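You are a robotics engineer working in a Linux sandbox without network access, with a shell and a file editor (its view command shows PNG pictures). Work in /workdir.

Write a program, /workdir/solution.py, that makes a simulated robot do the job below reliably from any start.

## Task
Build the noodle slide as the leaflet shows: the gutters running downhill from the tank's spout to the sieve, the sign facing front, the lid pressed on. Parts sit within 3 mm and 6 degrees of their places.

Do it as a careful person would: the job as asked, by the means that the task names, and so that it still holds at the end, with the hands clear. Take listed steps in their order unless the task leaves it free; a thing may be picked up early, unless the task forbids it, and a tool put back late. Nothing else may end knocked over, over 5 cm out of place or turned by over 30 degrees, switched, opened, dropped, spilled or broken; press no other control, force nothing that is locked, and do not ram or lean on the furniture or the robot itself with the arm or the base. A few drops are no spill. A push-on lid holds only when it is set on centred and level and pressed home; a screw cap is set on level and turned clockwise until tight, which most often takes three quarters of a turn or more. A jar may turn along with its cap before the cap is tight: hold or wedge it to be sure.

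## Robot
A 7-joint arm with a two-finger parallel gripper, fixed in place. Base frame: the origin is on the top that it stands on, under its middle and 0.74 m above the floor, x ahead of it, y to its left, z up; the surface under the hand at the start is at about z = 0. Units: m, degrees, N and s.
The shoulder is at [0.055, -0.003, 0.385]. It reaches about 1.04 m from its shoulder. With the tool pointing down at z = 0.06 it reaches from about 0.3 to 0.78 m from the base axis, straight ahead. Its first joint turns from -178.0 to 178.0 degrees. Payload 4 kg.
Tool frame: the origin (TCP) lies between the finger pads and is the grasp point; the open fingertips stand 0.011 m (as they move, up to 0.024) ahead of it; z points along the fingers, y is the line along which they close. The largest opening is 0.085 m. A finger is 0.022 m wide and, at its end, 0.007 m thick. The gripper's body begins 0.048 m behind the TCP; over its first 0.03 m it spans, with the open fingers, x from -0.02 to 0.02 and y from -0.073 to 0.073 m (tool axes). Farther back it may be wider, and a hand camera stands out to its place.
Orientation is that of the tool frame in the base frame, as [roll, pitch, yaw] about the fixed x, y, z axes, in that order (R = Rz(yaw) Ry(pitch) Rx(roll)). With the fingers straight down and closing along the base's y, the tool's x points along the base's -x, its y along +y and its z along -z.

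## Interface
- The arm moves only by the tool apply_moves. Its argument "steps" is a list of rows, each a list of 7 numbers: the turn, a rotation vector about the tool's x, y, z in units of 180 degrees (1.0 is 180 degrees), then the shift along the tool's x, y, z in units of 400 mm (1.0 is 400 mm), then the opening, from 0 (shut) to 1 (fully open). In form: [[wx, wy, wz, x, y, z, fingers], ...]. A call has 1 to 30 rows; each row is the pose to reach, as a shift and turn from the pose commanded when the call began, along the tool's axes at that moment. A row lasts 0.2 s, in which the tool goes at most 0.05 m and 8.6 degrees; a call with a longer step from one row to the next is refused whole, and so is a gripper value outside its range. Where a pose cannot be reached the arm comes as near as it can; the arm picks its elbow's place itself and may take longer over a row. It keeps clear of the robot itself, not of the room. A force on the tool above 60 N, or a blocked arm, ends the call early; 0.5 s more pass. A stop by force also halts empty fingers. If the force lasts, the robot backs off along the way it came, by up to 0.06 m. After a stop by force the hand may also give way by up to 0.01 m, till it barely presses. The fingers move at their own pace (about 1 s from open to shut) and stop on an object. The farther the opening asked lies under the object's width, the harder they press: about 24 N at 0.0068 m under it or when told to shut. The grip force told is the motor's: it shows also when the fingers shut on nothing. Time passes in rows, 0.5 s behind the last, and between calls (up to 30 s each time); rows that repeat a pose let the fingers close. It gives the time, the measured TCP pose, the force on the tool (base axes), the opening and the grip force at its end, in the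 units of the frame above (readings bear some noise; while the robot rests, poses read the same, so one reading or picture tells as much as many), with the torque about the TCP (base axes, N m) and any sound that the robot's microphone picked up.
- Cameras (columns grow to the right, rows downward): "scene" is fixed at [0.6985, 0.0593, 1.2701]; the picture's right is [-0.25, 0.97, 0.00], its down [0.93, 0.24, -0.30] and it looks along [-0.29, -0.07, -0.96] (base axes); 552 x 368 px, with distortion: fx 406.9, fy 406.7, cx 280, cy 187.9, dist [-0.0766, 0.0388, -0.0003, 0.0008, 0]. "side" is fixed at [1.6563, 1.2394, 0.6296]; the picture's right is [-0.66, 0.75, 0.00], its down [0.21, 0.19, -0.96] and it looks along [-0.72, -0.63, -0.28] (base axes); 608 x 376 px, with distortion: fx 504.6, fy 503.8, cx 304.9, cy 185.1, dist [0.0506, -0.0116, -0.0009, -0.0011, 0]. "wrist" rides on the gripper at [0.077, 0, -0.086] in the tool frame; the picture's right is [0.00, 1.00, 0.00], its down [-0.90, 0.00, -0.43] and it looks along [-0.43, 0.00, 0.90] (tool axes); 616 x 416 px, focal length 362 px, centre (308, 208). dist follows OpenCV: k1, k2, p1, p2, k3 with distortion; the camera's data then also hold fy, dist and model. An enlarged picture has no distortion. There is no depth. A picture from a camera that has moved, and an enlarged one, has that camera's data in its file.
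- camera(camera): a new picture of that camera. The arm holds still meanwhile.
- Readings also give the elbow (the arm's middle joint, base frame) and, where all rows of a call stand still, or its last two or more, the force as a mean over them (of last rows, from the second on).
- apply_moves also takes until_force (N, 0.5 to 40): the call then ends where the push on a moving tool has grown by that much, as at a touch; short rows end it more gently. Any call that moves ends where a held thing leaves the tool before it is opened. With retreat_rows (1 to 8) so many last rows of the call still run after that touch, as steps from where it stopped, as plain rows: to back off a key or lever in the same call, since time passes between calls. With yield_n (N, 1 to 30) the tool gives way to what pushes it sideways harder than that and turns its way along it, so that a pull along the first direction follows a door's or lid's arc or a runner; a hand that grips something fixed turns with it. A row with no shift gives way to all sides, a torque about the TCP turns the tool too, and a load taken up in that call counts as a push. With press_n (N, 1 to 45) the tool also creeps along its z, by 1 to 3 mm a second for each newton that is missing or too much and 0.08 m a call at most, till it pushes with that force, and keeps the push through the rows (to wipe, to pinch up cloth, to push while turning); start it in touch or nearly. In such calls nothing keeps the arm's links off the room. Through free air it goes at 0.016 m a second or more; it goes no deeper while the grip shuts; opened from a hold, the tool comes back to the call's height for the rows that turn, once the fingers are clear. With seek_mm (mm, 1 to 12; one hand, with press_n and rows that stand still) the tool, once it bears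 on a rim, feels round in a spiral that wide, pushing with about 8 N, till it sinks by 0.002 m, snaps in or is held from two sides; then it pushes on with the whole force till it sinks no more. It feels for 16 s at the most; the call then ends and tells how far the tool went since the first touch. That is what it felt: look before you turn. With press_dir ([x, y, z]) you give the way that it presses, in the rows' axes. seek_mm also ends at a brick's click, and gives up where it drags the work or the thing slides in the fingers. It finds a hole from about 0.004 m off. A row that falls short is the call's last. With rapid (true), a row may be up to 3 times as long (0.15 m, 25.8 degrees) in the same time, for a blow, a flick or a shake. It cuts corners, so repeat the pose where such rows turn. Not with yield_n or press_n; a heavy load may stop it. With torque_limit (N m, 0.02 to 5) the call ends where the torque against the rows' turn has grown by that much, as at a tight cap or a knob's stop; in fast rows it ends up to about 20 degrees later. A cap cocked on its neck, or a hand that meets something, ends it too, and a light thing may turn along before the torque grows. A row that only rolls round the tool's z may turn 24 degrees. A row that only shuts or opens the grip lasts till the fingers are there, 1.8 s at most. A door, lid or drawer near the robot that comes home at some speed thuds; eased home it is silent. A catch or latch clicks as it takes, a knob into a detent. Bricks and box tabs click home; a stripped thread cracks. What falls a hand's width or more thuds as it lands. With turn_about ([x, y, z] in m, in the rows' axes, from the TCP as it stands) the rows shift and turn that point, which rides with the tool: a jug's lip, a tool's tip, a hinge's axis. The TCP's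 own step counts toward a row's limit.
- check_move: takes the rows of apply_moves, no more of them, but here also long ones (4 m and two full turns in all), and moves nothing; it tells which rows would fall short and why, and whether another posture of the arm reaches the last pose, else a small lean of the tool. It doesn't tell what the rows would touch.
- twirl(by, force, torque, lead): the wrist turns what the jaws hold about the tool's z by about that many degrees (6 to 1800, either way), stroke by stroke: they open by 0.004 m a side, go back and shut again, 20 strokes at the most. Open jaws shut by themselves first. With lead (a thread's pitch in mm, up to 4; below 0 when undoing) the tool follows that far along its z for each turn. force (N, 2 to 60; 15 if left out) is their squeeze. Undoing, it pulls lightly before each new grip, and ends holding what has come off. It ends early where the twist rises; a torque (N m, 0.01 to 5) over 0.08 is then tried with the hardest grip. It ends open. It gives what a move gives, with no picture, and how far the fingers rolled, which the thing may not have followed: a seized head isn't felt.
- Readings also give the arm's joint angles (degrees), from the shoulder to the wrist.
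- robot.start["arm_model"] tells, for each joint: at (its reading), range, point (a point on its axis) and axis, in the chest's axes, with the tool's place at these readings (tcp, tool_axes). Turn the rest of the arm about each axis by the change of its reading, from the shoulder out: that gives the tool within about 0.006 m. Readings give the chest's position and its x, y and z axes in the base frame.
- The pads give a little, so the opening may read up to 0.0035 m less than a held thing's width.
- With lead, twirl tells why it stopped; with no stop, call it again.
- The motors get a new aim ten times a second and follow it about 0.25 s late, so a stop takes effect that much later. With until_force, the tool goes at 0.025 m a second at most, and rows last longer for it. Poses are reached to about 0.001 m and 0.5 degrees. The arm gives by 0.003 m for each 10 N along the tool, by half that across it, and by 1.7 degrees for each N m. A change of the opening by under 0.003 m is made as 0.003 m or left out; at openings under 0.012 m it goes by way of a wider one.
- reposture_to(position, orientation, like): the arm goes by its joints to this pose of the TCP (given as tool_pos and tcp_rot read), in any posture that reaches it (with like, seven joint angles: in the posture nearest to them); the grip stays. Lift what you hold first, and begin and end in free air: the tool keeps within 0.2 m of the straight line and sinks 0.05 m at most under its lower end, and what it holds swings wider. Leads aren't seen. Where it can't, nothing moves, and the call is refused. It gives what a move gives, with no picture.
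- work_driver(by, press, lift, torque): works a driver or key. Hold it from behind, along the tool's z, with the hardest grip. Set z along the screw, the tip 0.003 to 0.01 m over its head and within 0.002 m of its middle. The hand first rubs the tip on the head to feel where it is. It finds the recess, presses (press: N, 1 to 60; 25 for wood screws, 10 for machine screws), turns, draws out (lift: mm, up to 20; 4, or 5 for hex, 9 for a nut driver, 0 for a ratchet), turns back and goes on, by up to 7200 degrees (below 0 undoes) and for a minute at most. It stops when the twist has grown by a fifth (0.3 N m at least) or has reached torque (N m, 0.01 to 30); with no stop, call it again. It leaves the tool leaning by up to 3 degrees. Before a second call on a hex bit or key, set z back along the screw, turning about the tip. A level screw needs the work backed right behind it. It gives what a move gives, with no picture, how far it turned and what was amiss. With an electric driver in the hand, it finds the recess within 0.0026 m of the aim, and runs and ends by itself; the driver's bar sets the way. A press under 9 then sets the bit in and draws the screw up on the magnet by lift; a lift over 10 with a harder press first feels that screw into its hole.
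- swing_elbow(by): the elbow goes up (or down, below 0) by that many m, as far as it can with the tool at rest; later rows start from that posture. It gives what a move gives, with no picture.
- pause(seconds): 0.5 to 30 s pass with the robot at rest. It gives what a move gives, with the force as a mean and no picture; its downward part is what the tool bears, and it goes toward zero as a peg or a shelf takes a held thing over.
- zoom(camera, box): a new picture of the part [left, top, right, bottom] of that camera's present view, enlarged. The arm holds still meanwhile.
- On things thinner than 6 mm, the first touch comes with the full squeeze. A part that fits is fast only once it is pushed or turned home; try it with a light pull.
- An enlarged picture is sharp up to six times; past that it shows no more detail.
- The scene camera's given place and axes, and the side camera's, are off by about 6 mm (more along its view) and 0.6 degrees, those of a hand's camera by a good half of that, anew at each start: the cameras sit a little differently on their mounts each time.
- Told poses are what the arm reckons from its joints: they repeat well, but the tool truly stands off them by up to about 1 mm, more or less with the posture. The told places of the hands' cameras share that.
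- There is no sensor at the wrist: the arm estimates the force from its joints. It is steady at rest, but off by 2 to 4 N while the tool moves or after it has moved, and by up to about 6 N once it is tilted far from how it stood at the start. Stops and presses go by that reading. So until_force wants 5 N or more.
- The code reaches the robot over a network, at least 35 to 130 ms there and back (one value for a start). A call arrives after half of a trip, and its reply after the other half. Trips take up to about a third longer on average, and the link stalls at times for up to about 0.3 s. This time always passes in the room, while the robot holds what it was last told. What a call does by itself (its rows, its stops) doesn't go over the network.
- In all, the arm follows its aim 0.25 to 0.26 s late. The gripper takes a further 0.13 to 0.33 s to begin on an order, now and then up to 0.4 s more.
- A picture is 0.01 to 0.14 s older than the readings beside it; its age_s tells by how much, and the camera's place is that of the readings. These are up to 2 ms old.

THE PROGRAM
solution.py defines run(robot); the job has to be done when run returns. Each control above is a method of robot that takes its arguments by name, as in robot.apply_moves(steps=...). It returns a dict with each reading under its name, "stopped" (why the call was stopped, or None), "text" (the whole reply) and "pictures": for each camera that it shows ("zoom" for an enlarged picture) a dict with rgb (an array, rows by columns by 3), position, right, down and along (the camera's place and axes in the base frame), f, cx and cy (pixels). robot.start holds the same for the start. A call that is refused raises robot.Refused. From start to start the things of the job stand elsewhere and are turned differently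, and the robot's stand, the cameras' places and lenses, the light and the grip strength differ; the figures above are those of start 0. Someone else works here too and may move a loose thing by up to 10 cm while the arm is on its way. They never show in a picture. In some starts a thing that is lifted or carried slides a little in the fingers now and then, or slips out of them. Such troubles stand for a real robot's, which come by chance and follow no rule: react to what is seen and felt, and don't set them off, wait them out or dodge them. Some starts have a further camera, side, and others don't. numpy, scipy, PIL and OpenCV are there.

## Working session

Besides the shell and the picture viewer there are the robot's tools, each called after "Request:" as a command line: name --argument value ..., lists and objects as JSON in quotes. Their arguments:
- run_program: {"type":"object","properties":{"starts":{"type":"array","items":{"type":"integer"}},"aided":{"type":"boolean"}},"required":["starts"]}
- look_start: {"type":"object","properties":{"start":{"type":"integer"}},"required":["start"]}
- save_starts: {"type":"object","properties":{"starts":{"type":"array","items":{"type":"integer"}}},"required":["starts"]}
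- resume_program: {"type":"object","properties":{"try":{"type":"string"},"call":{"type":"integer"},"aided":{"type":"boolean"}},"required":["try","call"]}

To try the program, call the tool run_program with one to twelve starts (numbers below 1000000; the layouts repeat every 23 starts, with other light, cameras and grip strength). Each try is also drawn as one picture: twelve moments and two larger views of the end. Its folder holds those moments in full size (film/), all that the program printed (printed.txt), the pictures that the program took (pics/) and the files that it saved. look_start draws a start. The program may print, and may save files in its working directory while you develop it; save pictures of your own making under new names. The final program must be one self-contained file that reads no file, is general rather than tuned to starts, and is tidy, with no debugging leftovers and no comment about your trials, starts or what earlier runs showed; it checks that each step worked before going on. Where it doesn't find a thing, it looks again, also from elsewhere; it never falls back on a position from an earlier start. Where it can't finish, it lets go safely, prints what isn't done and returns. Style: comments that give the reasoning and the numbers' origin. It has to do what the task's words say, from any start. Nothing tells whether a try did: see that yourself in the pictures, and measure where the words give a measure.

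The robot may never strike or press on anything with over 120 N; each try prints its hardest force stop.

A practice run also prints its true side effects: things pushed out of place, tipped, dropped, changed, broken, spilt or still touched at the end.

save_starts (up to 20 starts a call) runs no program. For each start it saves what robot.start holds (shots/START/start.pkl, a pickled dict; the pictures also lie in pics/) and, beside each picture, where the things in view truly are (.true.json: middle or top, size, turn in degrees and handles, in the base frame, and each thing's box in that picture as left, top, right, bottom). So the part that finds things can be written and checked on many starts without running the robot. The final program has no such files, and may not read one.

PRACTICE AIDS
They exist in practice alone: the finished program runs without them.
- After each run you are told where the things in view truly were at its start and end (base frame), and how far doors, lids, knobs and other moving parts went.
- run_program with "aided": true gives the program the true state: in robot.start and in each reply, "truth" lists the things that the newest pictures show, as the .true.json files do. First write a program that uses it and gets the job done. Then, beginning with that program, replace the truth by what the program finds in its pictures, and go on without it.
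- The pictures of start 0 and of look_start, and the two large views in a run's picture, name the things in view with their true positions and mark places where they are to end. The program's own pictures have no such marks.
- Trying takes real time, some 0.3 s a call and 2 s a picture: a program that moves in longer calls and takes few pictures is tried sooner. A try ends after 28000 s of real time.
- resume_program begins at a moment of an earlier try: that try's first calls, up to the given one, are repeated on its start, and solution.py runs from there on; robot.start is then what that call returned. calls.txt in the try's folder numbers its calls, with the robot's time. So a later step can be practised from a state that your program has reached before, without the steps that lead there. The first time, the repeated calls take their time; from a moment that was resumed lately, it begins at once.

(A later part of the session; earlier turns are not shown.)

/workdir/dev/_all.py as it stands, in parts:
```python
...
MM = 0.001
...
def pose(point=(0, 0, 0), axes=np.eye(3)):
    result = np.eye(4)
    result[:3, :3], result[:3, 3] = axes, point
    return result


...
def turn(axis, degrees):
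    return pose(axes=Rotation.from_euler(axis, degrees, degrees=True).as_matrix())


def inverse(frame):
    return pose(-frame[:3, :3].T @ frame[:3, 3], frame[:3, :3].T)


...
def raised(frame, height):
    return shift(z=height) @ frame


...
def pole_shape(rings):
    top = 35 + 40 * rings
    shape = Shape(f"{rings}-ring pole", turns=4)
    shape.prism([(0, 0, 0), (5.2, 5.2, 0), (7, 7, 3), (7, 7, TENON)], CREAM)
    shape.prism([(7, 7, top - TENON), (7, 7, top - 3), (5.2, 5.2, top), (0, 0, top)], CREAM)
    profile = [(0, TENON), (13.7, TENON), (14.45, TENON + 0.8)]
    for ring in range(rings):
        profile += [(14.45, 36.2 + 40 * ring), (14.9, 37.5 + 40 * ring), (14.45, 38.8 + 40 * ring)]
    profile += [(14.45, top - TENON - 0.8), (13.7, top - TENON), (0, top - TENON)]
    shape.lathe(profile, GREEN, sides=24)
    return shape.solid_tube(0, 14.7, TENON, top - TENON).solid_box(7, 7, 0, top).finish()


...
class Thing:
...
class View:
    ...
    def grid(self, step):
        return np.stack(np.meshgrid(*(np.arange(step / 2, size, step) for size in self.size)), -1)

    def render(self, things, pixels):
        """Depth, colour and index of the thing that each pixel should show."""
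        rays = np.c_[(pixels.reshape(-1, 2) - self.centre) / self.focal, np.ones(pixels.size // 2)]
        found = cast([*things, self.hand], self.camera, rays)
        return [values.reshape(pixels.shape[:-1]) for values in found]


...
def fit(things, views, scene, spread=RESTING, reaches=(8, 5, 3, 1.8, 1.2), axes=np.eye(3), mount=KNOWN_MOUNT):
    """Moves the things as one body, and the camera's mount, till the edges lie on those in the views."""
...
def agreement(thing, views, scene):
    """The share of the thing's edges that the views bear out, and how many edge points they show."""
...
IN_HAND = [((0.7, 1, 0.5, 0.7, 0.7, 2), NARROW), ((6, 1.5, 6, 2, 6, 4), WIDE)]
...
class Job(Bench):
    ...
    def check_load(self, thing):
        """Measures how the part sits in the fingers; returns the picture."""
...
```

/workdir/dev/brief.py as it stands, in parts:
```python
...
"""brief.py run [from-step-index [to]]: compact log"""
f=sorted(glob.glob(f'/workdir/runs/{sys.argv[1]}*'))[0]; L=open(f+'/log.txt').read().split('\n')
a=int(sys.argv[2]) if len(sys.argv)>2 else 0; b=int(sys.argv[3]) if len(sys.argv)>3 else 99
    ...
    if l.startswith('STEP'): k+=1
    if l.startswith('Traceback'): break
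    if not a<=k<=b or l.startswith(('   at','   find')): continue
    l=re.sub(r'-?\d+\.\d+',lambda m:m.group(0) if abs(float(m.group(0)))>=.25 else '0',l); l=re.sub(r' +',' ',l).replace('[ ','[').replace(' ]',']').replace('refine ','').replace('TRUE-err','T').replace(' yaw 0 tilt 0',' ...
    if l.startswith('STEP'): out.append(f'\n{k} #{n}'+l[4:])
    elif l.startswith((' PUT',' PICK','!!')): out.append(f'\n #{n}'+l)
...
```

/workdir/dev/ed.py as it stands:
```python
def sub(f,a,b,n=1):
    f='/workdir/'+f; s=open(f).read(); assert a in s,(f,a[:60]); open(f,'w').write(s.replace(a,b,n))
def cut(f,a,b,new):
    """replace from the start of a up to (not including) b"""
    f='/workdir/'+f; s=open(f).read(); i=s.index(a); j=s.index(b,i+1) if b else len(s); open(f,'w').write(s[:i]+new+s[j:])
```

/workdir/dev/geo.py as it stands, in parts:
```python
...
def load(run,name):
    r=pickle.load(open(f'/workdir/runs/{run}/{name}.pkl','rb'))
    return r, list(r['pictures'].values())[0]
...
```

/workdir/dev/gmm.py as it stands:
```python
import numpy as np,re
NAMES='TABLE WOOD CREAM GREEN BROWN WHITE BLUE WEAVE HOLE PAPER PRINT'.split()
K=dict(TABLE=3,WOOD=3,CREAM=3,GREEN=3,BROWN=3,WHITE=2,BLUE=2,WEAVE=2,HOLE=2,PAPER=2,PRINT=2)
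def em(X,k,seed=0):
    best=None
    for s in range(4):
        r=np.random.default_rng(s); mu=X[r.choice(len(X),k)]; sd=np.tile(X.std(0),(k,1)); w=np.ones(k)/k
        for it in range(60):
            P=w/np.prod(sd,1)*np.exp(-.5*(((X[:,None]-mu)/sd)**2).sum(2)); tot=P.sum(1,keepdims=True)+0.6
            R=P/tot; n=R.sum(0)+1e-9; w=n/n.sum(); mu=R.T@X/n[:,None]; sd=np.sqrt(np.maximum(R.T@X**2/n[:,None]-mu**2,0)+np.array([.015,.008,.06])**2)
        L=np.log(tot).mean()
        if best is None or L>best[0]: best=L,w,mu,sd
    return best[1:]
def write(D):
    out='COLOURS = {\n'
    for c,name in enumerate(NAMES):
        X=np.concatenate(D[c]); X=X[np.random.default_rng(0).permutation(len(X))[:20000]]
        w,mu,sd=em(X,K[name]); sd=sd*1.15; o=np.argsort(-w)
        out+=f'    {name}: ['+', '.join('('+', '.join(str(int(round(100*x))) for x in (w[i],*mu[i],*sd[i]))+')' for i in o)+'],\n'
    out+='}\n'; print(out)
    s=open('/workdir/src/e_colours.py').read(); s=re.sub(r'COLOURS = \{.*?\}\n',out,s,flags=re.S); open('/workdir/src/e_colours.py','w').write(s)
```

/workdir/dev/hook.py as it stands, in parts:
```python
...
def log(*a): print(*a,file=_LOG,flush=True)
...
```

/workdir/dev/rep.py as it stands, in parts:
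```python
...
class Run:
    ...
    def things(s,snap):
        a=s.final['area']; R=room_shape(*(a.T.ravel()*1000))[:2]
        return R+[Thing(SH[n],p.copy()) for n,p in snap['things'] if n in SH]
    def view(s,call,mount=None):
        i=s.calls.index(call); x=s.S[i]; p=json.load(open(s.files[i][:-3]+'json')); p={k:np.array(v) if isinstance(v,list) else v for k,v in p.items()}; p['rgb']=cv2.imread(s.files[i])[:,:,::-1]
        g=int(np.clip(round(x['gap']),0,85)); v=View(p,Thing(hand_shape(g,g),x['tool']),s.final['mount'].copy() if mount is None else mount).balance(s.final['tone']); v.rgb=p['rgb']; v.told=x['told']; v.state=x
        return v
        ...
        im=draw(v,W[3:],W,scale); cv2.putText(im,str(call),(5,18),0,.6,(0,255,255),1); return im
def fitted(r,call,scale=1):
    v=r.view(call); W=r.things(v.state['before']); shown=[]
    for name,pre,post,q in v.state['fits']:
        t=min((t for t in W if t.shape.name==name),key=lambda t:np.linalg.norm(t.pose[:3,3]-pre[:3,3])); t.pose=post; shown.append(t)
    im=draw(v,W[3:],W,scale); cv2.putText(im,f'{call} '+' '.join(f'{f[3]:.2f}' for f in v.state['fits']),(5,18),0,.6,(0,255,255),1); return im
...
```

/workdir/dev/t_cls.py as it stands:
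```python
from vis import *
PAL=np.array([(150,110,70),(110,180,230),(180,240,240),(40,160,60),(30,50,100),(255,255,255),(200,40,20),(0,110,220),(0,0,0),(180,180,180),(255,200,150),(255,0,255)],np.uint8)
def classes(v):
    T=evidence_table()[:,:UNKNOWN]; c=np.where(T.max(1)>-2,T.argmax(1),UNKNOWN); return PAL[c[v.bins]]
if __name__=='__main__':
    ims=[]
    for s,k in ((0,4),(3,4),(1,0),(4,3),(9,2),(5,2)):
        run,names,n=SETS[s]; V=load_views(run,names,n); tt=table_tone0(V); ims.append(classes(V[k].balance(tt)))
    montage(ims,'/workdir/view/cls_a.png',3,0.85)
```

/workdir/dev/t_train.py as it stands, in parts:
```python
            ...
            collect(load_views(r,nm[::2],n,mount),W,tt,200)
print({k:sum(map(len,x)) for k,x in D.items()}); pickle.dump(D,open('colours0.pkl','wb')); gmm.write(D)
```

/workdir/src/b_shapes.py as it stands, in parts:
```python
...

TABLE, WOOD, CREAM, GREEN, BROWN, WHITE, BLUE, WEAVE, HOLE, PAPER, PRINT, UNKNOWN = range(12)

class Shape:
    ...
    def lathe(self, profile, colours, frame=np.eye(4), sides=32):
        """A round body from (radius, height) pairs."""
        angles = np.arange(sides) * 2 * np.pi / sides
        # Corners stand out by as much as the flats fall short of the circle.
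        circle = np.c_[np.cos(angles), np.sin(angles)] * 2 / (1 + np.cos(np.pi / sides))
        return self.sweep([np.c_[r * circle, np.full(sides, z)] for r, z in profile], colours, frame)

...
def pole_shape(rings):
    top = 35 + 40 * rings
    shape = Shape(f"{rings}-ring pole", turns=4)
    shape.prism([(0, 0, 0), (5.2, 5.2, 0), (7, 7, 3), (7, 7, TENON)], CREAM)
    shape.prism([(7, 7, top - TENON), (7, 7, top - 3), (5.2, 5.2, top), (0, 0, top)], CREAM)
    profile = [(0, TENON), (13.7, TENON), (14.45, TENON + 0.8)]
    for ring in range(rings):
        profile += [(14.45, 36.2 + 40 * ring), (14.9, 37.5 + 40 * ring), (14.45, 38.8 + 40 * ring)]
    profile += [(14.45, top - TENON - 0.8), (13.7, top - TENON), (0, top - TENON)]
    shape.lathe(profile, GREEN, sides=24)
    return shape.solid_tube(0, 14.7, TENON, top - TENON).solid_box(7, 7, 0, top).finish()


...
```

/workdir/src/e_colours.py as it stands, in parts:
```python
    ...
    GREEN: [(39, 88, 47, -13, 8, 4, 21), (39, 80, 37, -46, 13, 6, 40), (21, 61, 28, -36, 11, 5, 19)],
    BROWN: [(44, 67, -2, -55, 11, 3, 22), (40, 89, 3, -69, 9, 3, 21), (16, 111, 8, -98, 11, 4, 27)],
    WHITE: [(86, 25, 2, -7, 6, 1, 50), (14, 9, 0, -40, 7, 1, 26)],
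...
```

View /workdir/view/a.png

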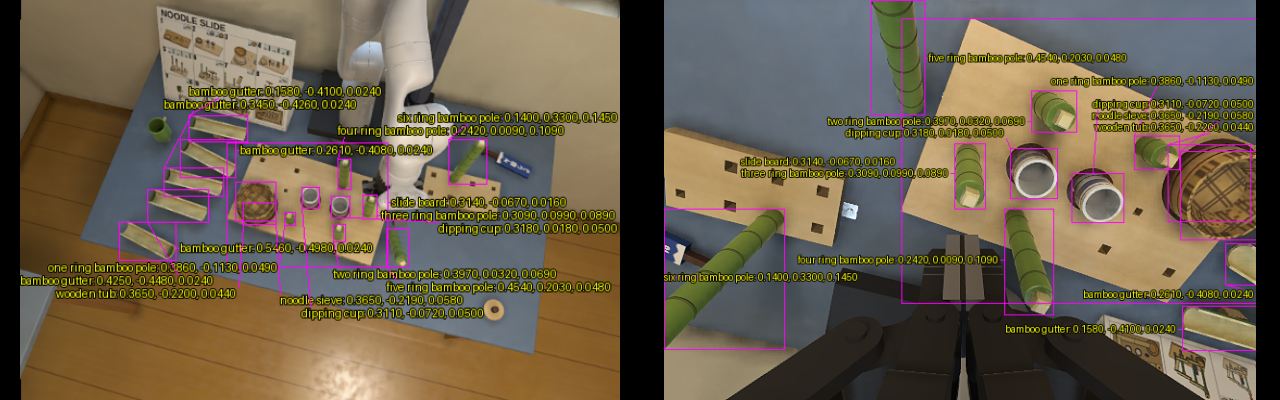

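```bash
cd /workdir/dev && export OMP_NUM_THREADS=1 OPENBLAS_NUM_THREADS=1 && cat > odd.py <<'E'
import sys,glob,re,numpy as np
"""odd.py runprefix: only the unusual lines"""
for f in sorted(glob.glob(f'/workdir/runs/{sys.argv[1]}*')):
    print('==',f.split('/')[-1]); k=0; n=0; phase=''
    for l in open(f+'/log.txt').read().split('\n'):
        m=re.match(r'  #(\d+)',l)
        if m:
            n=int(m.group(1))
            if 'heard' in l or 'short' in l or 'left the' in l: print(f' {k} #{n}',phase,l.split(']')[-1][:110])
            continue
        if l.startswith('STEP'): k+=1
        if l.startswith((' PICK',' PUT')): phase=l.split()[0]
        if l.startswith('Traceback'): break
        odd=l.startswith(('!!','NOTE'))
        m=re.match(r'   refine (.*) q=([-\d.]+) \[(.*?) \| (.*?)\](?:.*TRUE-err \[(.*?)\] yaw (\S+))?',l)
        if m and k:
            d=np.array(m.group(3).split(),float); r=np.array(m.group(4).split(),float); e=np.array((m.group(5) or '0').split(),float)
            odd=float(m.group(2))<.42 or np.abs(d).max()>3 or np.abs(r[:2]).max()>2 or np.abs(e).max()>2 or abs(float(m.group(6) or 0))>3
        m=re.match(r'   board \[(.*?) \| .*agree (\S+)',l)
        if m: odd=np.abs(np.array(m.group(1).split(),float)).max()>1.8 or float(m.group(2))<.45
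        m=re.match(r'   feel (\w+) left \[(.*?) \|',l)
        if m: odd=(phase=='PICK')==(m.group(1)=='True') or (phase=='PUT' and float(m.group(2).split()[2])>8.5)
        if odd: print(f' {k} #{n}',phase,re.sub(r' +',' ',l).replace('refine ','').replace('TRUE-err','T').replace('-ring pole','p')[:150])
E
python3 odd.py 015; grep -h 'find sign\|^SURVEY' ../runs/015*/log.txt | cut -c1-210
```

```text
== 015_start0
 1 #45 PUT  cup q=0.33 [0.1 -0.1 -0.2 | -0.1 -0.2 -0.2] T [ 0.4 -0.7 0.1] yaw 0.0 tilt 0
 1 #45 PUT  cup q=0.34 [-0.0 -0.0 -0.0 | -0.0 0.0 -0.4] T [ 0.4 -0.7 0.1] yaw 0.0 tilt 0
 1 #47 PUT  cup q=0.34 [-0.0 -0.0 -0.0 | -0.0 0.0 -0.2] T [ 0.5 -0.2 0.9] yaw 0.0 tilt 0
 1 #47 PUT  cup q=0.34 [-0.0 0.0 -0.0 | 0.0 0.0 -0.9] T [ 0.4 -0.2 0.8] yaw 0.0 tilt 0
 2 #67 PUT  cup q=0.37 [0.2 0.0 -0.1 | 0.0 0.0 0.5] T [ 0.1 -0.1 0.4] yaw 0.0 tilt 0
 2 #67 PUT  cup q=0.37 [0.0 0.0 0.0 | -0.0 -0.0 1.4] T [ 0.1 -0.1 0.4] yaw 0.0 tilt 0
 2 #69 PUT  cup q=0.35 [-0.0 -0.0 -0.0 | -0.0 0.0 0.7] T [ 0.4 -0.4 0.3] yaw 0.0 tilt 0
 2 #69 PUT  cup q=0.35 [-0.0 -0.0 -0.0 | -0.0 -0.0 -1.8] T [ 0.4 -0.4 0.2] yaw 0.0 tilt 0
 5 #138 PUT  1p q=0.46 [-2.6 1.8 -10.6 | -3.1 -5.1 -2.3] T [ -6.1 4.1 -11.5] yaw -2.1 tilt 0
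 5 #140 PUT  1p q=0.47 [0.1 -0.1 -0.0 | -0.1 -0.1 0.1] T [ -7. 4.4 -10. ] yaw -2.6 tilt 6
 5 #140 PUT  1p q=0.46 [3.6 -2.3 10.4 | 3.1 5.2 2.2] T [0.1 0.1 0.2] yaw -0.6 tilt 6
 9 #230 PUT  stopped in row 10: the held thing left t heard: thud
 9 #230 PUT !! TROUBLE in travel stopped in row 10: the held thing left the tool; the commanded pose is now the measured one
== 015_start2
 1 #48 PUT  cup q=0.41 [0.1 0.0 0.0 | 0.0 -0.1 -0.1] T [ 1.2 -0.1 0. ] yaw 0.0 tilt 0
 1 #52 PUT  cup q=0.40 [-0.4 0.2 0.6 | 0.2 -0.1 0.3] T [0.1 0.2 0.6] yaw 0.0 tilt 0
 2 #67 PUT  cup q=0.36 [0.0 -0.0 -0.0 | 0.0 -0.0 -0.1] T [ 0.8 -0.2 0.1] yaw 0.0 tilt 0
 2 #67 PUT  cup q=0.36 [0.0 -0.0 -0.0 | -0.0 -0.0 0.1] T [ 0.7 -0.2 0.1] yaw 0.0 tilt 0
 2 #69 PUT  cup q=0.36 [-0.0 0.0 -0.0 | 0.0 0.0 0.1] T [-0.1 -0.5 0.6] yaw 0.0 tilt 0
 2 #69 PUT  cup q=0.36 [-0.0 -0.0 -0.0 | -0.0 0.0 0.0] T [-0.1 -0.5 0.5] yaw 0.0 tilt 0
 5 #136 PUT  1p q=0.43 [2.3 -2.1 4.8 | 1.6 2.4 5.4] T [ 4.4 -3.6 8.5] yaw 7.6 tilt 0
 5 #136 PUT  1p q=0.54 [-2.0 2.0 -7.9 | -1.3 -2.2 -7.2] T [ 0.8 -0.9 0.6] yaw 0.4 tilt 0
 9 #232 PUT  feel True left [0.1 -0.0 22.8 | 0.2 0.2 -0.0]
 10 #261 PUT  feel True left [0.6 -0.2 8.8 | 0.1 0.0 -0.1]
 10 #265 PUT  feel True left [0.5 -0.4 9.0 | -0.1 0.1 0.0]
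 10 #269 PUT  feel True left [0.6 -0.9 8.8 | -0.0 -0.0 -0.3]
 10 #270 PUT !! TROUBLE in put it doesn't go in
== 015_start3
 17 #396 PUT !! TROUBLE in do no grip
== 015_start4
 5 #134 PUT  1p q=0.37 [0.3 -0.2 -0.1 | -0.1 0.1 0.4] T [-0.5 -1.3 -0.6] yaw 0.7 tilt 0
 5 #134 PUT  1p q=0.39 [0.1 -0.1 -0.3 | 0.2 0.0 -0.0] T [-0.4 -1.4 -0.8] yaw 0.7 tilt 0
 10 #256 PUT  feel True left [0.4 -0.4 9.5 | -0.0 0.1 -0.1]
 10 #260 PUT  feel True left [0.1 -0.0 9.8 | 0.1 0.0 -0.1]
 10 #264 PUT  feel True left [0.5 0.2 9.8 | 0.0 -0.1 -0.1]
 10 #265 PUT !! TROUBLE in put it doesn't go in
   find sign [11.7 395.7 13.2 | 14.7 122.7 117.5]
SURVEY mount [0.0 2.2 -0.4 | 0.4 0.2 -0.0] tone [-0.2064  0.0008  4.9122] area [-0.135 -0.72   0.59   0.64 ] board [314.3 -67.5 -0.1 | -0.1 0.1 85.4]  TRUE-err [ 0.3 -0.5 -0.3] yaw 0.4 tilt 0 cpu 20
   find sign [-30.9 388.6 13.2 | 91.9 -12.6 -12.1]
SURVEY mount [-3.2 -1.3 -5.5 | 0.2 -0.1 -0.1] tone [-0.1824  0.0049  4.7766] area [-0.13  -0.715  0.59   0.635] board [302.7 -44.1 -0.2 | -0.0 0.0 81.1]  TRUE-err [-0.3 -0.1 -0.4] yaw 0.1 tilt 0 cpu 20
   find sign [185.4 496.6 13.0 | 0.9 129.7 124.1]
SURVEY mount [-0.3 0.8 -2.4 | -0.3 -0.1 0.4] tone [-0.1967  0.0052  4.8101] area [-0.13  -0.72   0.595  0.645] board [362.9 -60.0 -0.0 | 0.1 0.1 -96.2]  TRUE-err [-0.1 -0.  -0.3] yaw -0.2 tilt 0 cpu 20
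   find sign [91.2 420.8 19.9 | -118.6 16.9 118.6]
SURVEY mount [-1.6 2.1 0.9 | -0.4 -0.0 -0.0] tone [-0.2273 -0.0061  4.8439] area [-0.13  -0.72   0.595  0.645] board [324.2 -49.4 0.1 | 0.1 0.1 100.9]  TRUE-err [-0.8 -0.4 -0.1] yaw -0.1 tilt 0 cpu 20
```

```bash
cd /workdir/dev && export OMP_NUM_THREADS=1 OPENBLAS_NUM_THREADS=1 && cat > zoomfit.py <<'E'
from rep import *
from t_cls import classes
def crop(run,call,box=(170,130,450,416),s=1.9,cls=False):
    r=Run(run); c=min(r.calls,key=lambda c:abs(c-call)); im=fitted(r,c,s) if not cls else cv2.resize(classes(r.view(c)),None,fx=s,fy=s,interpolation=0); b=[int(x*s) for x in box]
    return im[b[1]:b[3],b[0]:b[2]]
if __name__=='__main__':
    a=[x.split(':') for x in sys.argv[1:]]
    cv2.imwrite('../view/a.png',np.vstack([np.hstack([crop(x[0],int(x[1]),cls=k) for x in a]) for k in (0,1)]))
E
python3 zoomfit.py 015_start0:45 015_start0:138 015_start4:134
```

```text
(no output)
```

View /workdir/view/a.png

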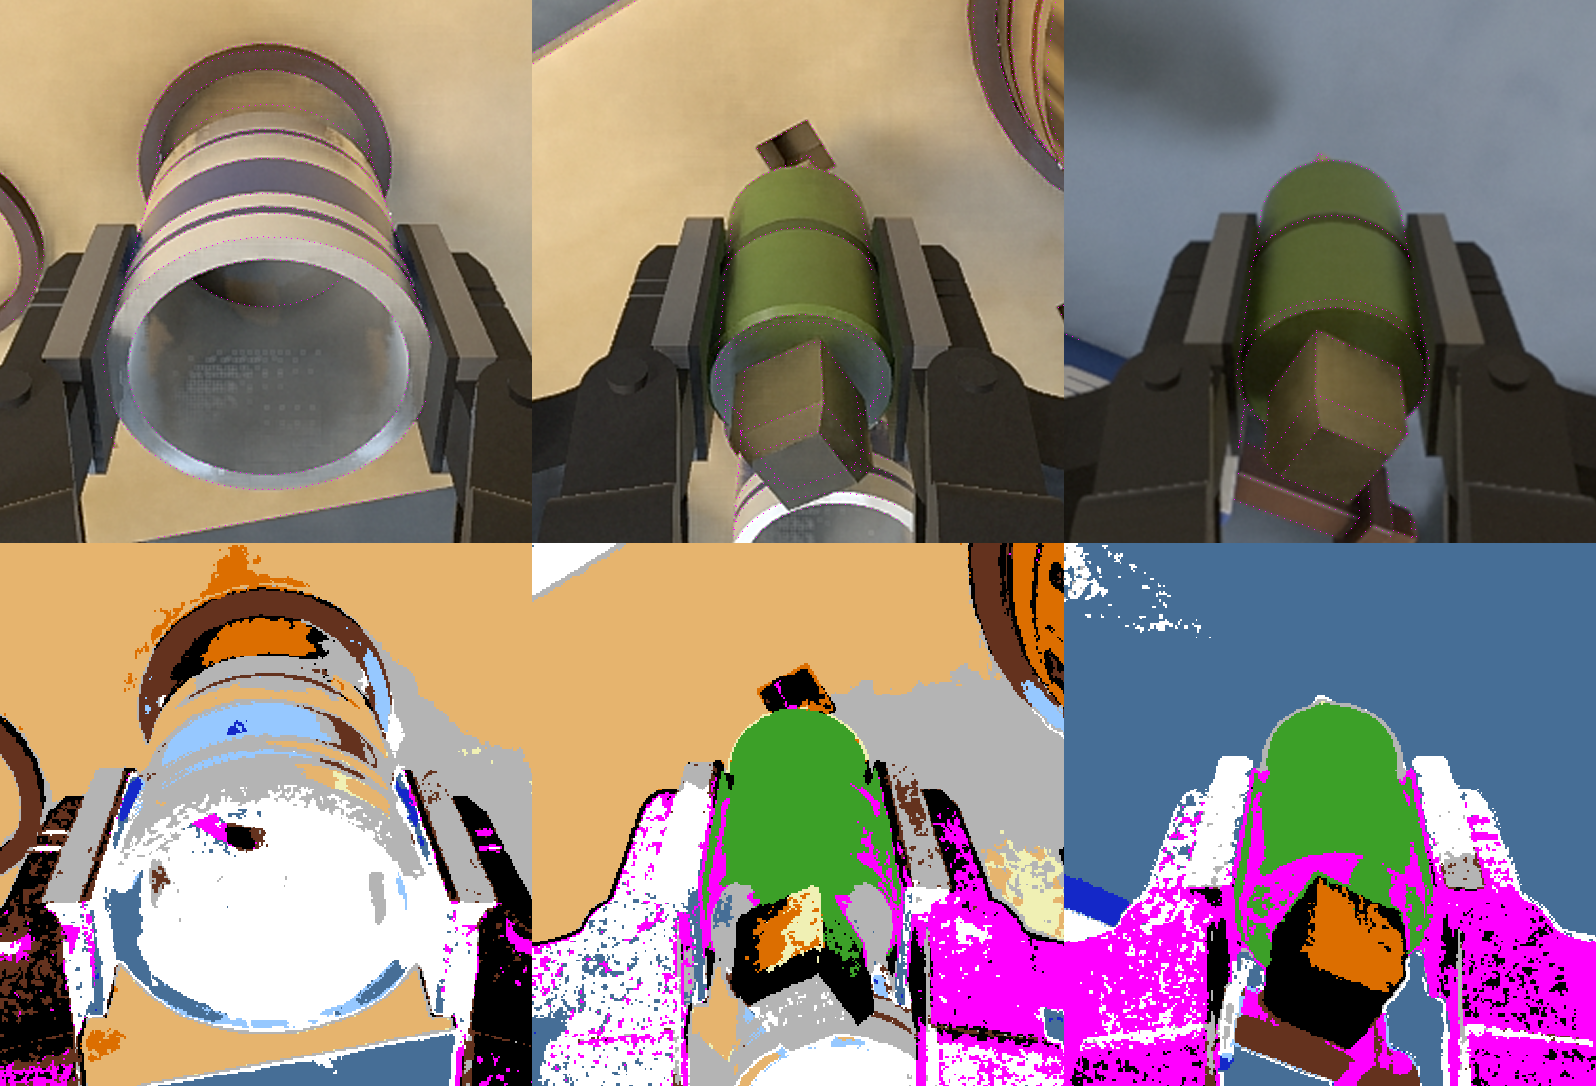

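```bash
cd /workdir/dev && export OMP_NUM_THREADS=1 OPENBLAS_NUM_THREADS=1 && python3 - <<'E'
from ed import *
sub('src/b_shapes.py','TABLE, WOOD, CREAM, GREEN, BROWN, WHITE, BLUE, WEAVE, HOLE, PAPER, PRINT, UNKNOWN = range(12)','TABLE, WOOD, CREAM, GREEN, NODE, BROWN, WHITE, BLUE, WEAVE, HOLE, PAPER, PRINT, UNKNOWN = range(13)')
sub('src/b_shapes.py','(14.9, 37.5 + 40 * ring)','(14.7, 37.5 + 40 * ring)')
sub('src/b_shapes.py','shape.lathe(profile, GREEN, sides=24)','shape.lathe(profile, [GREEN] * 2 + [GREEN, NODE, NODE] * rings + [GREEN] * 3, sides=24)')
sub('src/e_colours.py','    BROWN: [','    NODE: [(100, 80, 37, -100, 13, 6, 40)],\n    BROWN: [')
sub('dev/gmm.py',"GREEN BROWN","GREEN NODE BROWN")
sub('dev/gmm.py',"K=dict(TABLE=3,WOOD=3,CREAM=3,GREEN=3,BROWN=3,WHITE=2,BLUE=2,WEAVE=2,HOLE=2,PAPER=2,PRINT=2)","K=dict(TABLE=4,WOOD=5,CREAM=5,GREEN=5,NODE=2,BROWN=4,WHITE=5,BLUE=4,WEAVE=3,HOLE=3,PAPER=2,PRINT=2)")
sub('dev/gmm.py',"tot=P.sum(1,keepdims=True)+0.6","tot=P.sum(1,keepdims=True)+0.15")
sub('dev/gmm.py',"""out+=f'    {name}: ['+', '.join('('+', '.join(str(int(round(100*x))) for x in (w[i],*mu[i],*sd[i]))+')' for i in o)+'],\\n'""","""R=['('+', '.join(str(int(round(100*x))) for x in (w[i],*mu[i],*sd[i]))+')' for i in o]
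        out+=f'    {name}: ['+(',\\n'+' '*(len(name)+7)).join(', '.join(R[i:i+3]) for i in range(0,len(R),3))+'],\\n'""")
sub('dev/t_cls.py','(40,160,60),','(40,160,60),(20,80,30),')
E
cat >> rep.py <<'E'
E
python3 - <<'E'
from ed import *
sub('dev/rep.py','def fitted(r,call,scale=1):','''def world_at(r,call):
    """best known poses of all things in that picture"""
    v=r.view(call); i=r.calls.index(call); survey=len(v.state['before']['things'])<5 or i<9
    W=r.things(r.S[9]['before'] if survey else v.state['before']); shown=[]
    for name,pre,post,q in ([] if survey else v.state['fits']):
        t=shown[0] if shown else min((t for t in W if t.shape.name==name),key=lambda t:np.linalg.norm(t.pose[:3,3]-pre[:3,3]))
        if not shown and v.state['load'] and v.state.get('after'):
            A=r.things(v.state['after']); c=[k for k,t in enumerate(W) if t.shape.name==name]; t=W[max(c,key=lambda k:np.abs(A[k].pose-W[k].pose).max()-10*np.linalg.norm(A[k].pose[:3,3]-post[:3,3]))]
        t.pose=post; shown=[t]
    return v,W,shown
def fitted(r,call,scale=1):''')
E
cat > t_train2.py <<'E'
from rep import *
import gmm,os
rng=np.random.default_rng(0)
def collect(name):
    f=f'cache/col_{name}.pkl'
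    if os.path.exists(f): return pickle.load(open(f,'rb'))
    r=Run(name); D={c:[] for c in range(UNKNOWN)}
    for i,call in enumerate(r.calls[:-1]):
        v,W,shown=world_at(r,call)
        if shown and v.state['fits'][-1][3]<.2: continue
        g=v.grid(1)[rng.integers(2)::2,::2]; o=[v.render(W,g[k:k+52]+d) for d in ((0,0),(1.2,0),(-1.2,0),(0,1.2),(0,-1.2)) for k in range(0,208,52)]
        C=np.array([np.concatenate([x[1] for x in o[4*j:4*j+4]]) for j in range(5)]); own=np.concatenate([x[2] for x in o[:4]])
        hand=cv2.dilate((own==len(W)).astype(np.uint8),np.ones((5,5)))>0; ix=g.astype(int); T=(v.tones-r.final['tone'])[ix[...,1],ix[...,0]]; glare=v.glaring[ix[...,1],ix[...,0]]
        for k in range(UNKNOWN):
            m=(C==k).all(0)&~hand&~glare
            if k==TABLE: m=cv2.erode(m.astype(np.uint8),np.ones((5,5)))>0
            if shown:
                X=T[m&(own==W.index(shown[0]))]; D[k].append(X[rng.permutation(len(X))[:150]])
            X=T[m]; D[k].append(X[rng.permutation(len(X))[:500 if i<6 else 60]])
    pickle.dump(D,open(f,'wb')); return D
if __name__=='__main__':
    os.makedirs('cache',exist_ok=True); A=[collect(n) for n in sys.argv[2:]]
    if sys.argv[1]=='write':
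        D={k:sum((a[k] for a in A),[]) for k in range(UNKNOWN)}; old=pickle.load(open('colours0.pkl','rb'))
        for k in range(UNKNOWN):
            if k!=NODE:
                X=np.concatenate(old[k if k<NODE else k-1]); n=sum(map(len,D[k])); D[k].append(X[rng.permutation(len(X))[:max(n//3,2000)]])
        print({k:sum(map(len,x)) for k,x in D.items()}); gmm.write(D)
E
mkdir -p cache; (python3 t_train2.py no 014_start1 015_start0 & sleep 2; python3 t_train2.py no 015_start2 015_start3 015_start4; wait); python3 t_train2.py write 014_start1 015_start0 015_start2 015_start3 015_start4
```

```text
{0: 49933, 1: 55734, 2: 85462, 3: 89189, 4: 14434, 5: 31048, 6: 39793, 7: 29440, 8: 27144, 9: 21909, 10: 21274, 11: 4556}
COLOURS = {
    TABLE: [(58, 0, 0, 0, 4, 1, 18), (35, 0, 0, -25, 5, 1, 25), (6, 7, 2, -67, 5, 2, 32),
            (1, 26, 4, -85, 12, 3, 74)],
    WOOD: [(48, 70, 9, 34, 5, 1, 13), (28, 77, 10, 21, 4, 1, 17), (12, 68, 8, -39, 10, 2, 45),
           (7, 92, 12, -48, 14, 2, 35), (6, 58, 8, 43, 6, 3, 12)],
    CREAM: [(34, 66, 14, 16, 5, 2, 20), (23, 77, 17, -21, 6, 2, 41), (22, 57, 11, 35, 6, 2, 17),
            (12, 90, 22, -77, 8, 4, 40), (8, 49, 9, -40, 14, 3, 40)],
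    GREEN: [(36, 88, 46, -10, 8, 4, 24), (33, 77, 37, -33, 12, 6, 42), (19, 57, 27, -27, 9, 5, 25),
            (8, 101, 52, -88, 12, 12, 41), (4, 41, 20, -55, 13, 5, 43)],
    NODE: [(54, 86, 37, -58, 7, 3, 33), (46, 76, 32, -64, 7, 3, 34)],
    BROWN: [(46, 66, -3, -67, 16, 3, 32), (29, 90, 3, -71, 11, 4, 26), (17, 115, 9, -112, 16, 5, 38),
            (9, 79, -1, -139, 18, 5, 27)],
    WHITE: [(60, 28, 2, -23, 6, 1, 41), (19, 23, 1, 44, 4, 1, 21), (9, 11, 0, -25, 8, 1, 33),
            (6, 48, 4, 15, 8, 2, 27), (6, 51, 4, -68, 14, 3, 55)],
    BLUE: [(38, -53, -10, -73, 17, 3, 32), (24, 10, -10, -44, 13, 3, 27), (20, 43, -1, -28, 14, 4, 40),
           (18, -26, -5, -64, 12, 2, 28)],
    WEAVE: [(52, 97, 14, -17, 7, 2, 26), (25, 87, 9, -36, 8, 3, 37), (23, 115, 17, -69, 11, 4, 35)],
    HOLE: [(37, 99, 13, -82, 8, 2, 32), (35, 81, 9, -52, 9, 2, 33), (27, 126, 20, -122, 15, 5, 36)],
    PAPER: [(65, 36, 2, 30, 4, 1, 19), (35, 63, 8, -18, 28, 6, 29)],
    PRINT: [(59, 22, 0, 26, 11, 3, 27), (41, -35, -9, -52, 32, 4, 36)],
}
```

```bash
cd /workdir/dev && export OMP_NUM_THREADS=1 OPENBLAS_NUM_THREADS=1 && cat > t_hand.py <<'E'
from rep import *
import types,collections
def cases(runs):
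    for name in runs:
        r=Run(name)
        for call in r.calls[9:-1]:
            x=r.S[r.calls.index(call)]
            if not x['load'] or not x['fits']: continue
            v,W,shown=world_at(r,call); yield name,call,v,W,shown[0]
def tip_error(th,ref):
    d=inverse(ref)@th.pose; return np.linalg.norm(d[:3,3])*1e3, np.degrees(np.arccos(min(d[2,2],1)))
if __name__=='__main__':
    rng=np.random.default_rng(0); R=collections.defaultdict(list); t0=time.time(); n=0
    for i,(name,call,v,W,th) in enumerate(cases(sys.argv[2:])):
        if i%int(sys.argv[1]): continue
        job=Job.__new__(Job); job.things=W; tool=v.hand.pose; job.look=lambda:v
        fit([th],[v],W,*IN_HAND[0],tool[:3,:3]); ref=th.pose; q0=agreement(th,[v],W)[0]
        for kind in range(3):
            drop,pitch=[(0,0),(rng.uniform(2,16),rng.normal()*1.5),(rng.uniform(0,4),rng.uniform(-10,10))][kind]
            prior=raised(tool@turn('y',pitch)@inverse(tool)@ref,drop*MM)
            job.arm=types.SimpleNamespace(tool=tool,load=Thing(th.shape,inverse(tool)@prior))
            try: job.check_load(th)
            except Trouble: pass
            e,a=tip_error(th,ref); q=agreement(th,[v],W)[0]; n+=1
            R[th.shape.name].append((q0,e>1.5 or a>1.2))
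            if e>1.5 or a>1.2: print(name,call,th.shape.name,f'slide {drop:.0f} {pitch:.0f} err {e:.1f} {a:.1f} q {q:.2f} ref {q0:.2f}')
    for k,x in R.items(): x=np.array(x); print(k,len(x),'bad',int(x[:,1].sum()),'q min/mean %.2f %.2f'%(x[:,0].min(),x[:,0].mean()),end='; ')
    print('\ntime',(time.time()-t0)/n)
E
python3 t_hand.py 2 014_start1 015_start0 > /tmp/a.txt & python3 t_hand.py 3 015_start2 015_start3 015_start4 > /tmp/b.txt; wait; cat /tmp/a.txt /tmp/b.txt
```

```text
014_start1 68 cup slide 2 -4 err 3.5 4.3 q 0.73 ref 0.85
014_start1 85 tub slide 10 2 err 2.6 1.4 q 0.65 ref 0.68
014_start1 94 tub slide 14 1 err 2.9 1.3 q 0.70 ref 0.81
014_start1 167 2-ring pole slide 12 0 err 8.8 1.6 q 0.53 ref 0.84
014_start1 282 gutter slide 9 4 err 4.3 2.7 q 0.74 ref 0.91
014_start1 395 tank slide 9 -1 err 1.4 3.3 q 0.70 ref 0.93
014_start1 395 tank slide 3 6 err 1.4 3.3 q 0.70 ref 0.93
cup 18 bad 1 q min/mean 0.79 0.83; tub 12 bad 2 q min/mean 0.68 0.74; sieve 9 bad 0 q min/mean 0.81 0.82; 1-ring pole 9 bad 0 q min/mean 0.77 0.80; 2-ring pole 12 bad 1 q min/mean 0.78 0.82; 3-ring pole 6 bad 0 q min/mean 0.77 0.79; 4-ring pole 12 bad 0 q min/mean 0.81 0.83; 5-ring pole 6 bad 0 q min/mean 0.77 0.78; 6-ring pole 3 bad 0 q min/mean 0.81 0.81; gutter 24 bad 1 q min/mean 0.90 0.93; tank 3 bad 2 q min/mean 0.93 0.93; 
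time 0.3099325748912075
015_start2 234 5-ring pole slide 12 0 err 5.2 0.1 q 0.51 ref 0.77
015_start3 204 4-ring pole slide 15 -0 err 8.0 1.3 q 0.51 ref 0.80
015_start3 227 5-ring pole slide 9 -1 err 7.7 1.0 q 0.54 ref 0.79
015_start3 389 tank slide 12 -0 err 1.7 3.7 q 0.66 ref 0.86
015_start4 92 tub slide 10 -0 err 2.0 1.6 q 0.68 ref 0.77
cup 18 bad 0 q min/mean 0.78 0.83; tub 9 bad 1 q min/mean 0.67 0.76; sieve 9 bad 0 q min/mean 0.76 0.81; 1-ring pole 9 bad 0 q min/mean 0.79 0.83; 2-ring pole 9 bad 0 q min/mean 0.82 0.84; 3-ring pole 9 bad 0 q min/mean 0.78 0.79; 4-ring pole 9 bad 1 q min/mean 0.80 0.82; 5-ring pole 12 bad 2 q min/mean 0.69 0.76; 6-ring pole 9 bad 0 q min/mean 0.77 0.80; gutter 15 bad 0 q min/mean 0.85 0.88; tank 3 bad 1 q min/mean 0.86 0.86; 
time 0.31342769313502955
```

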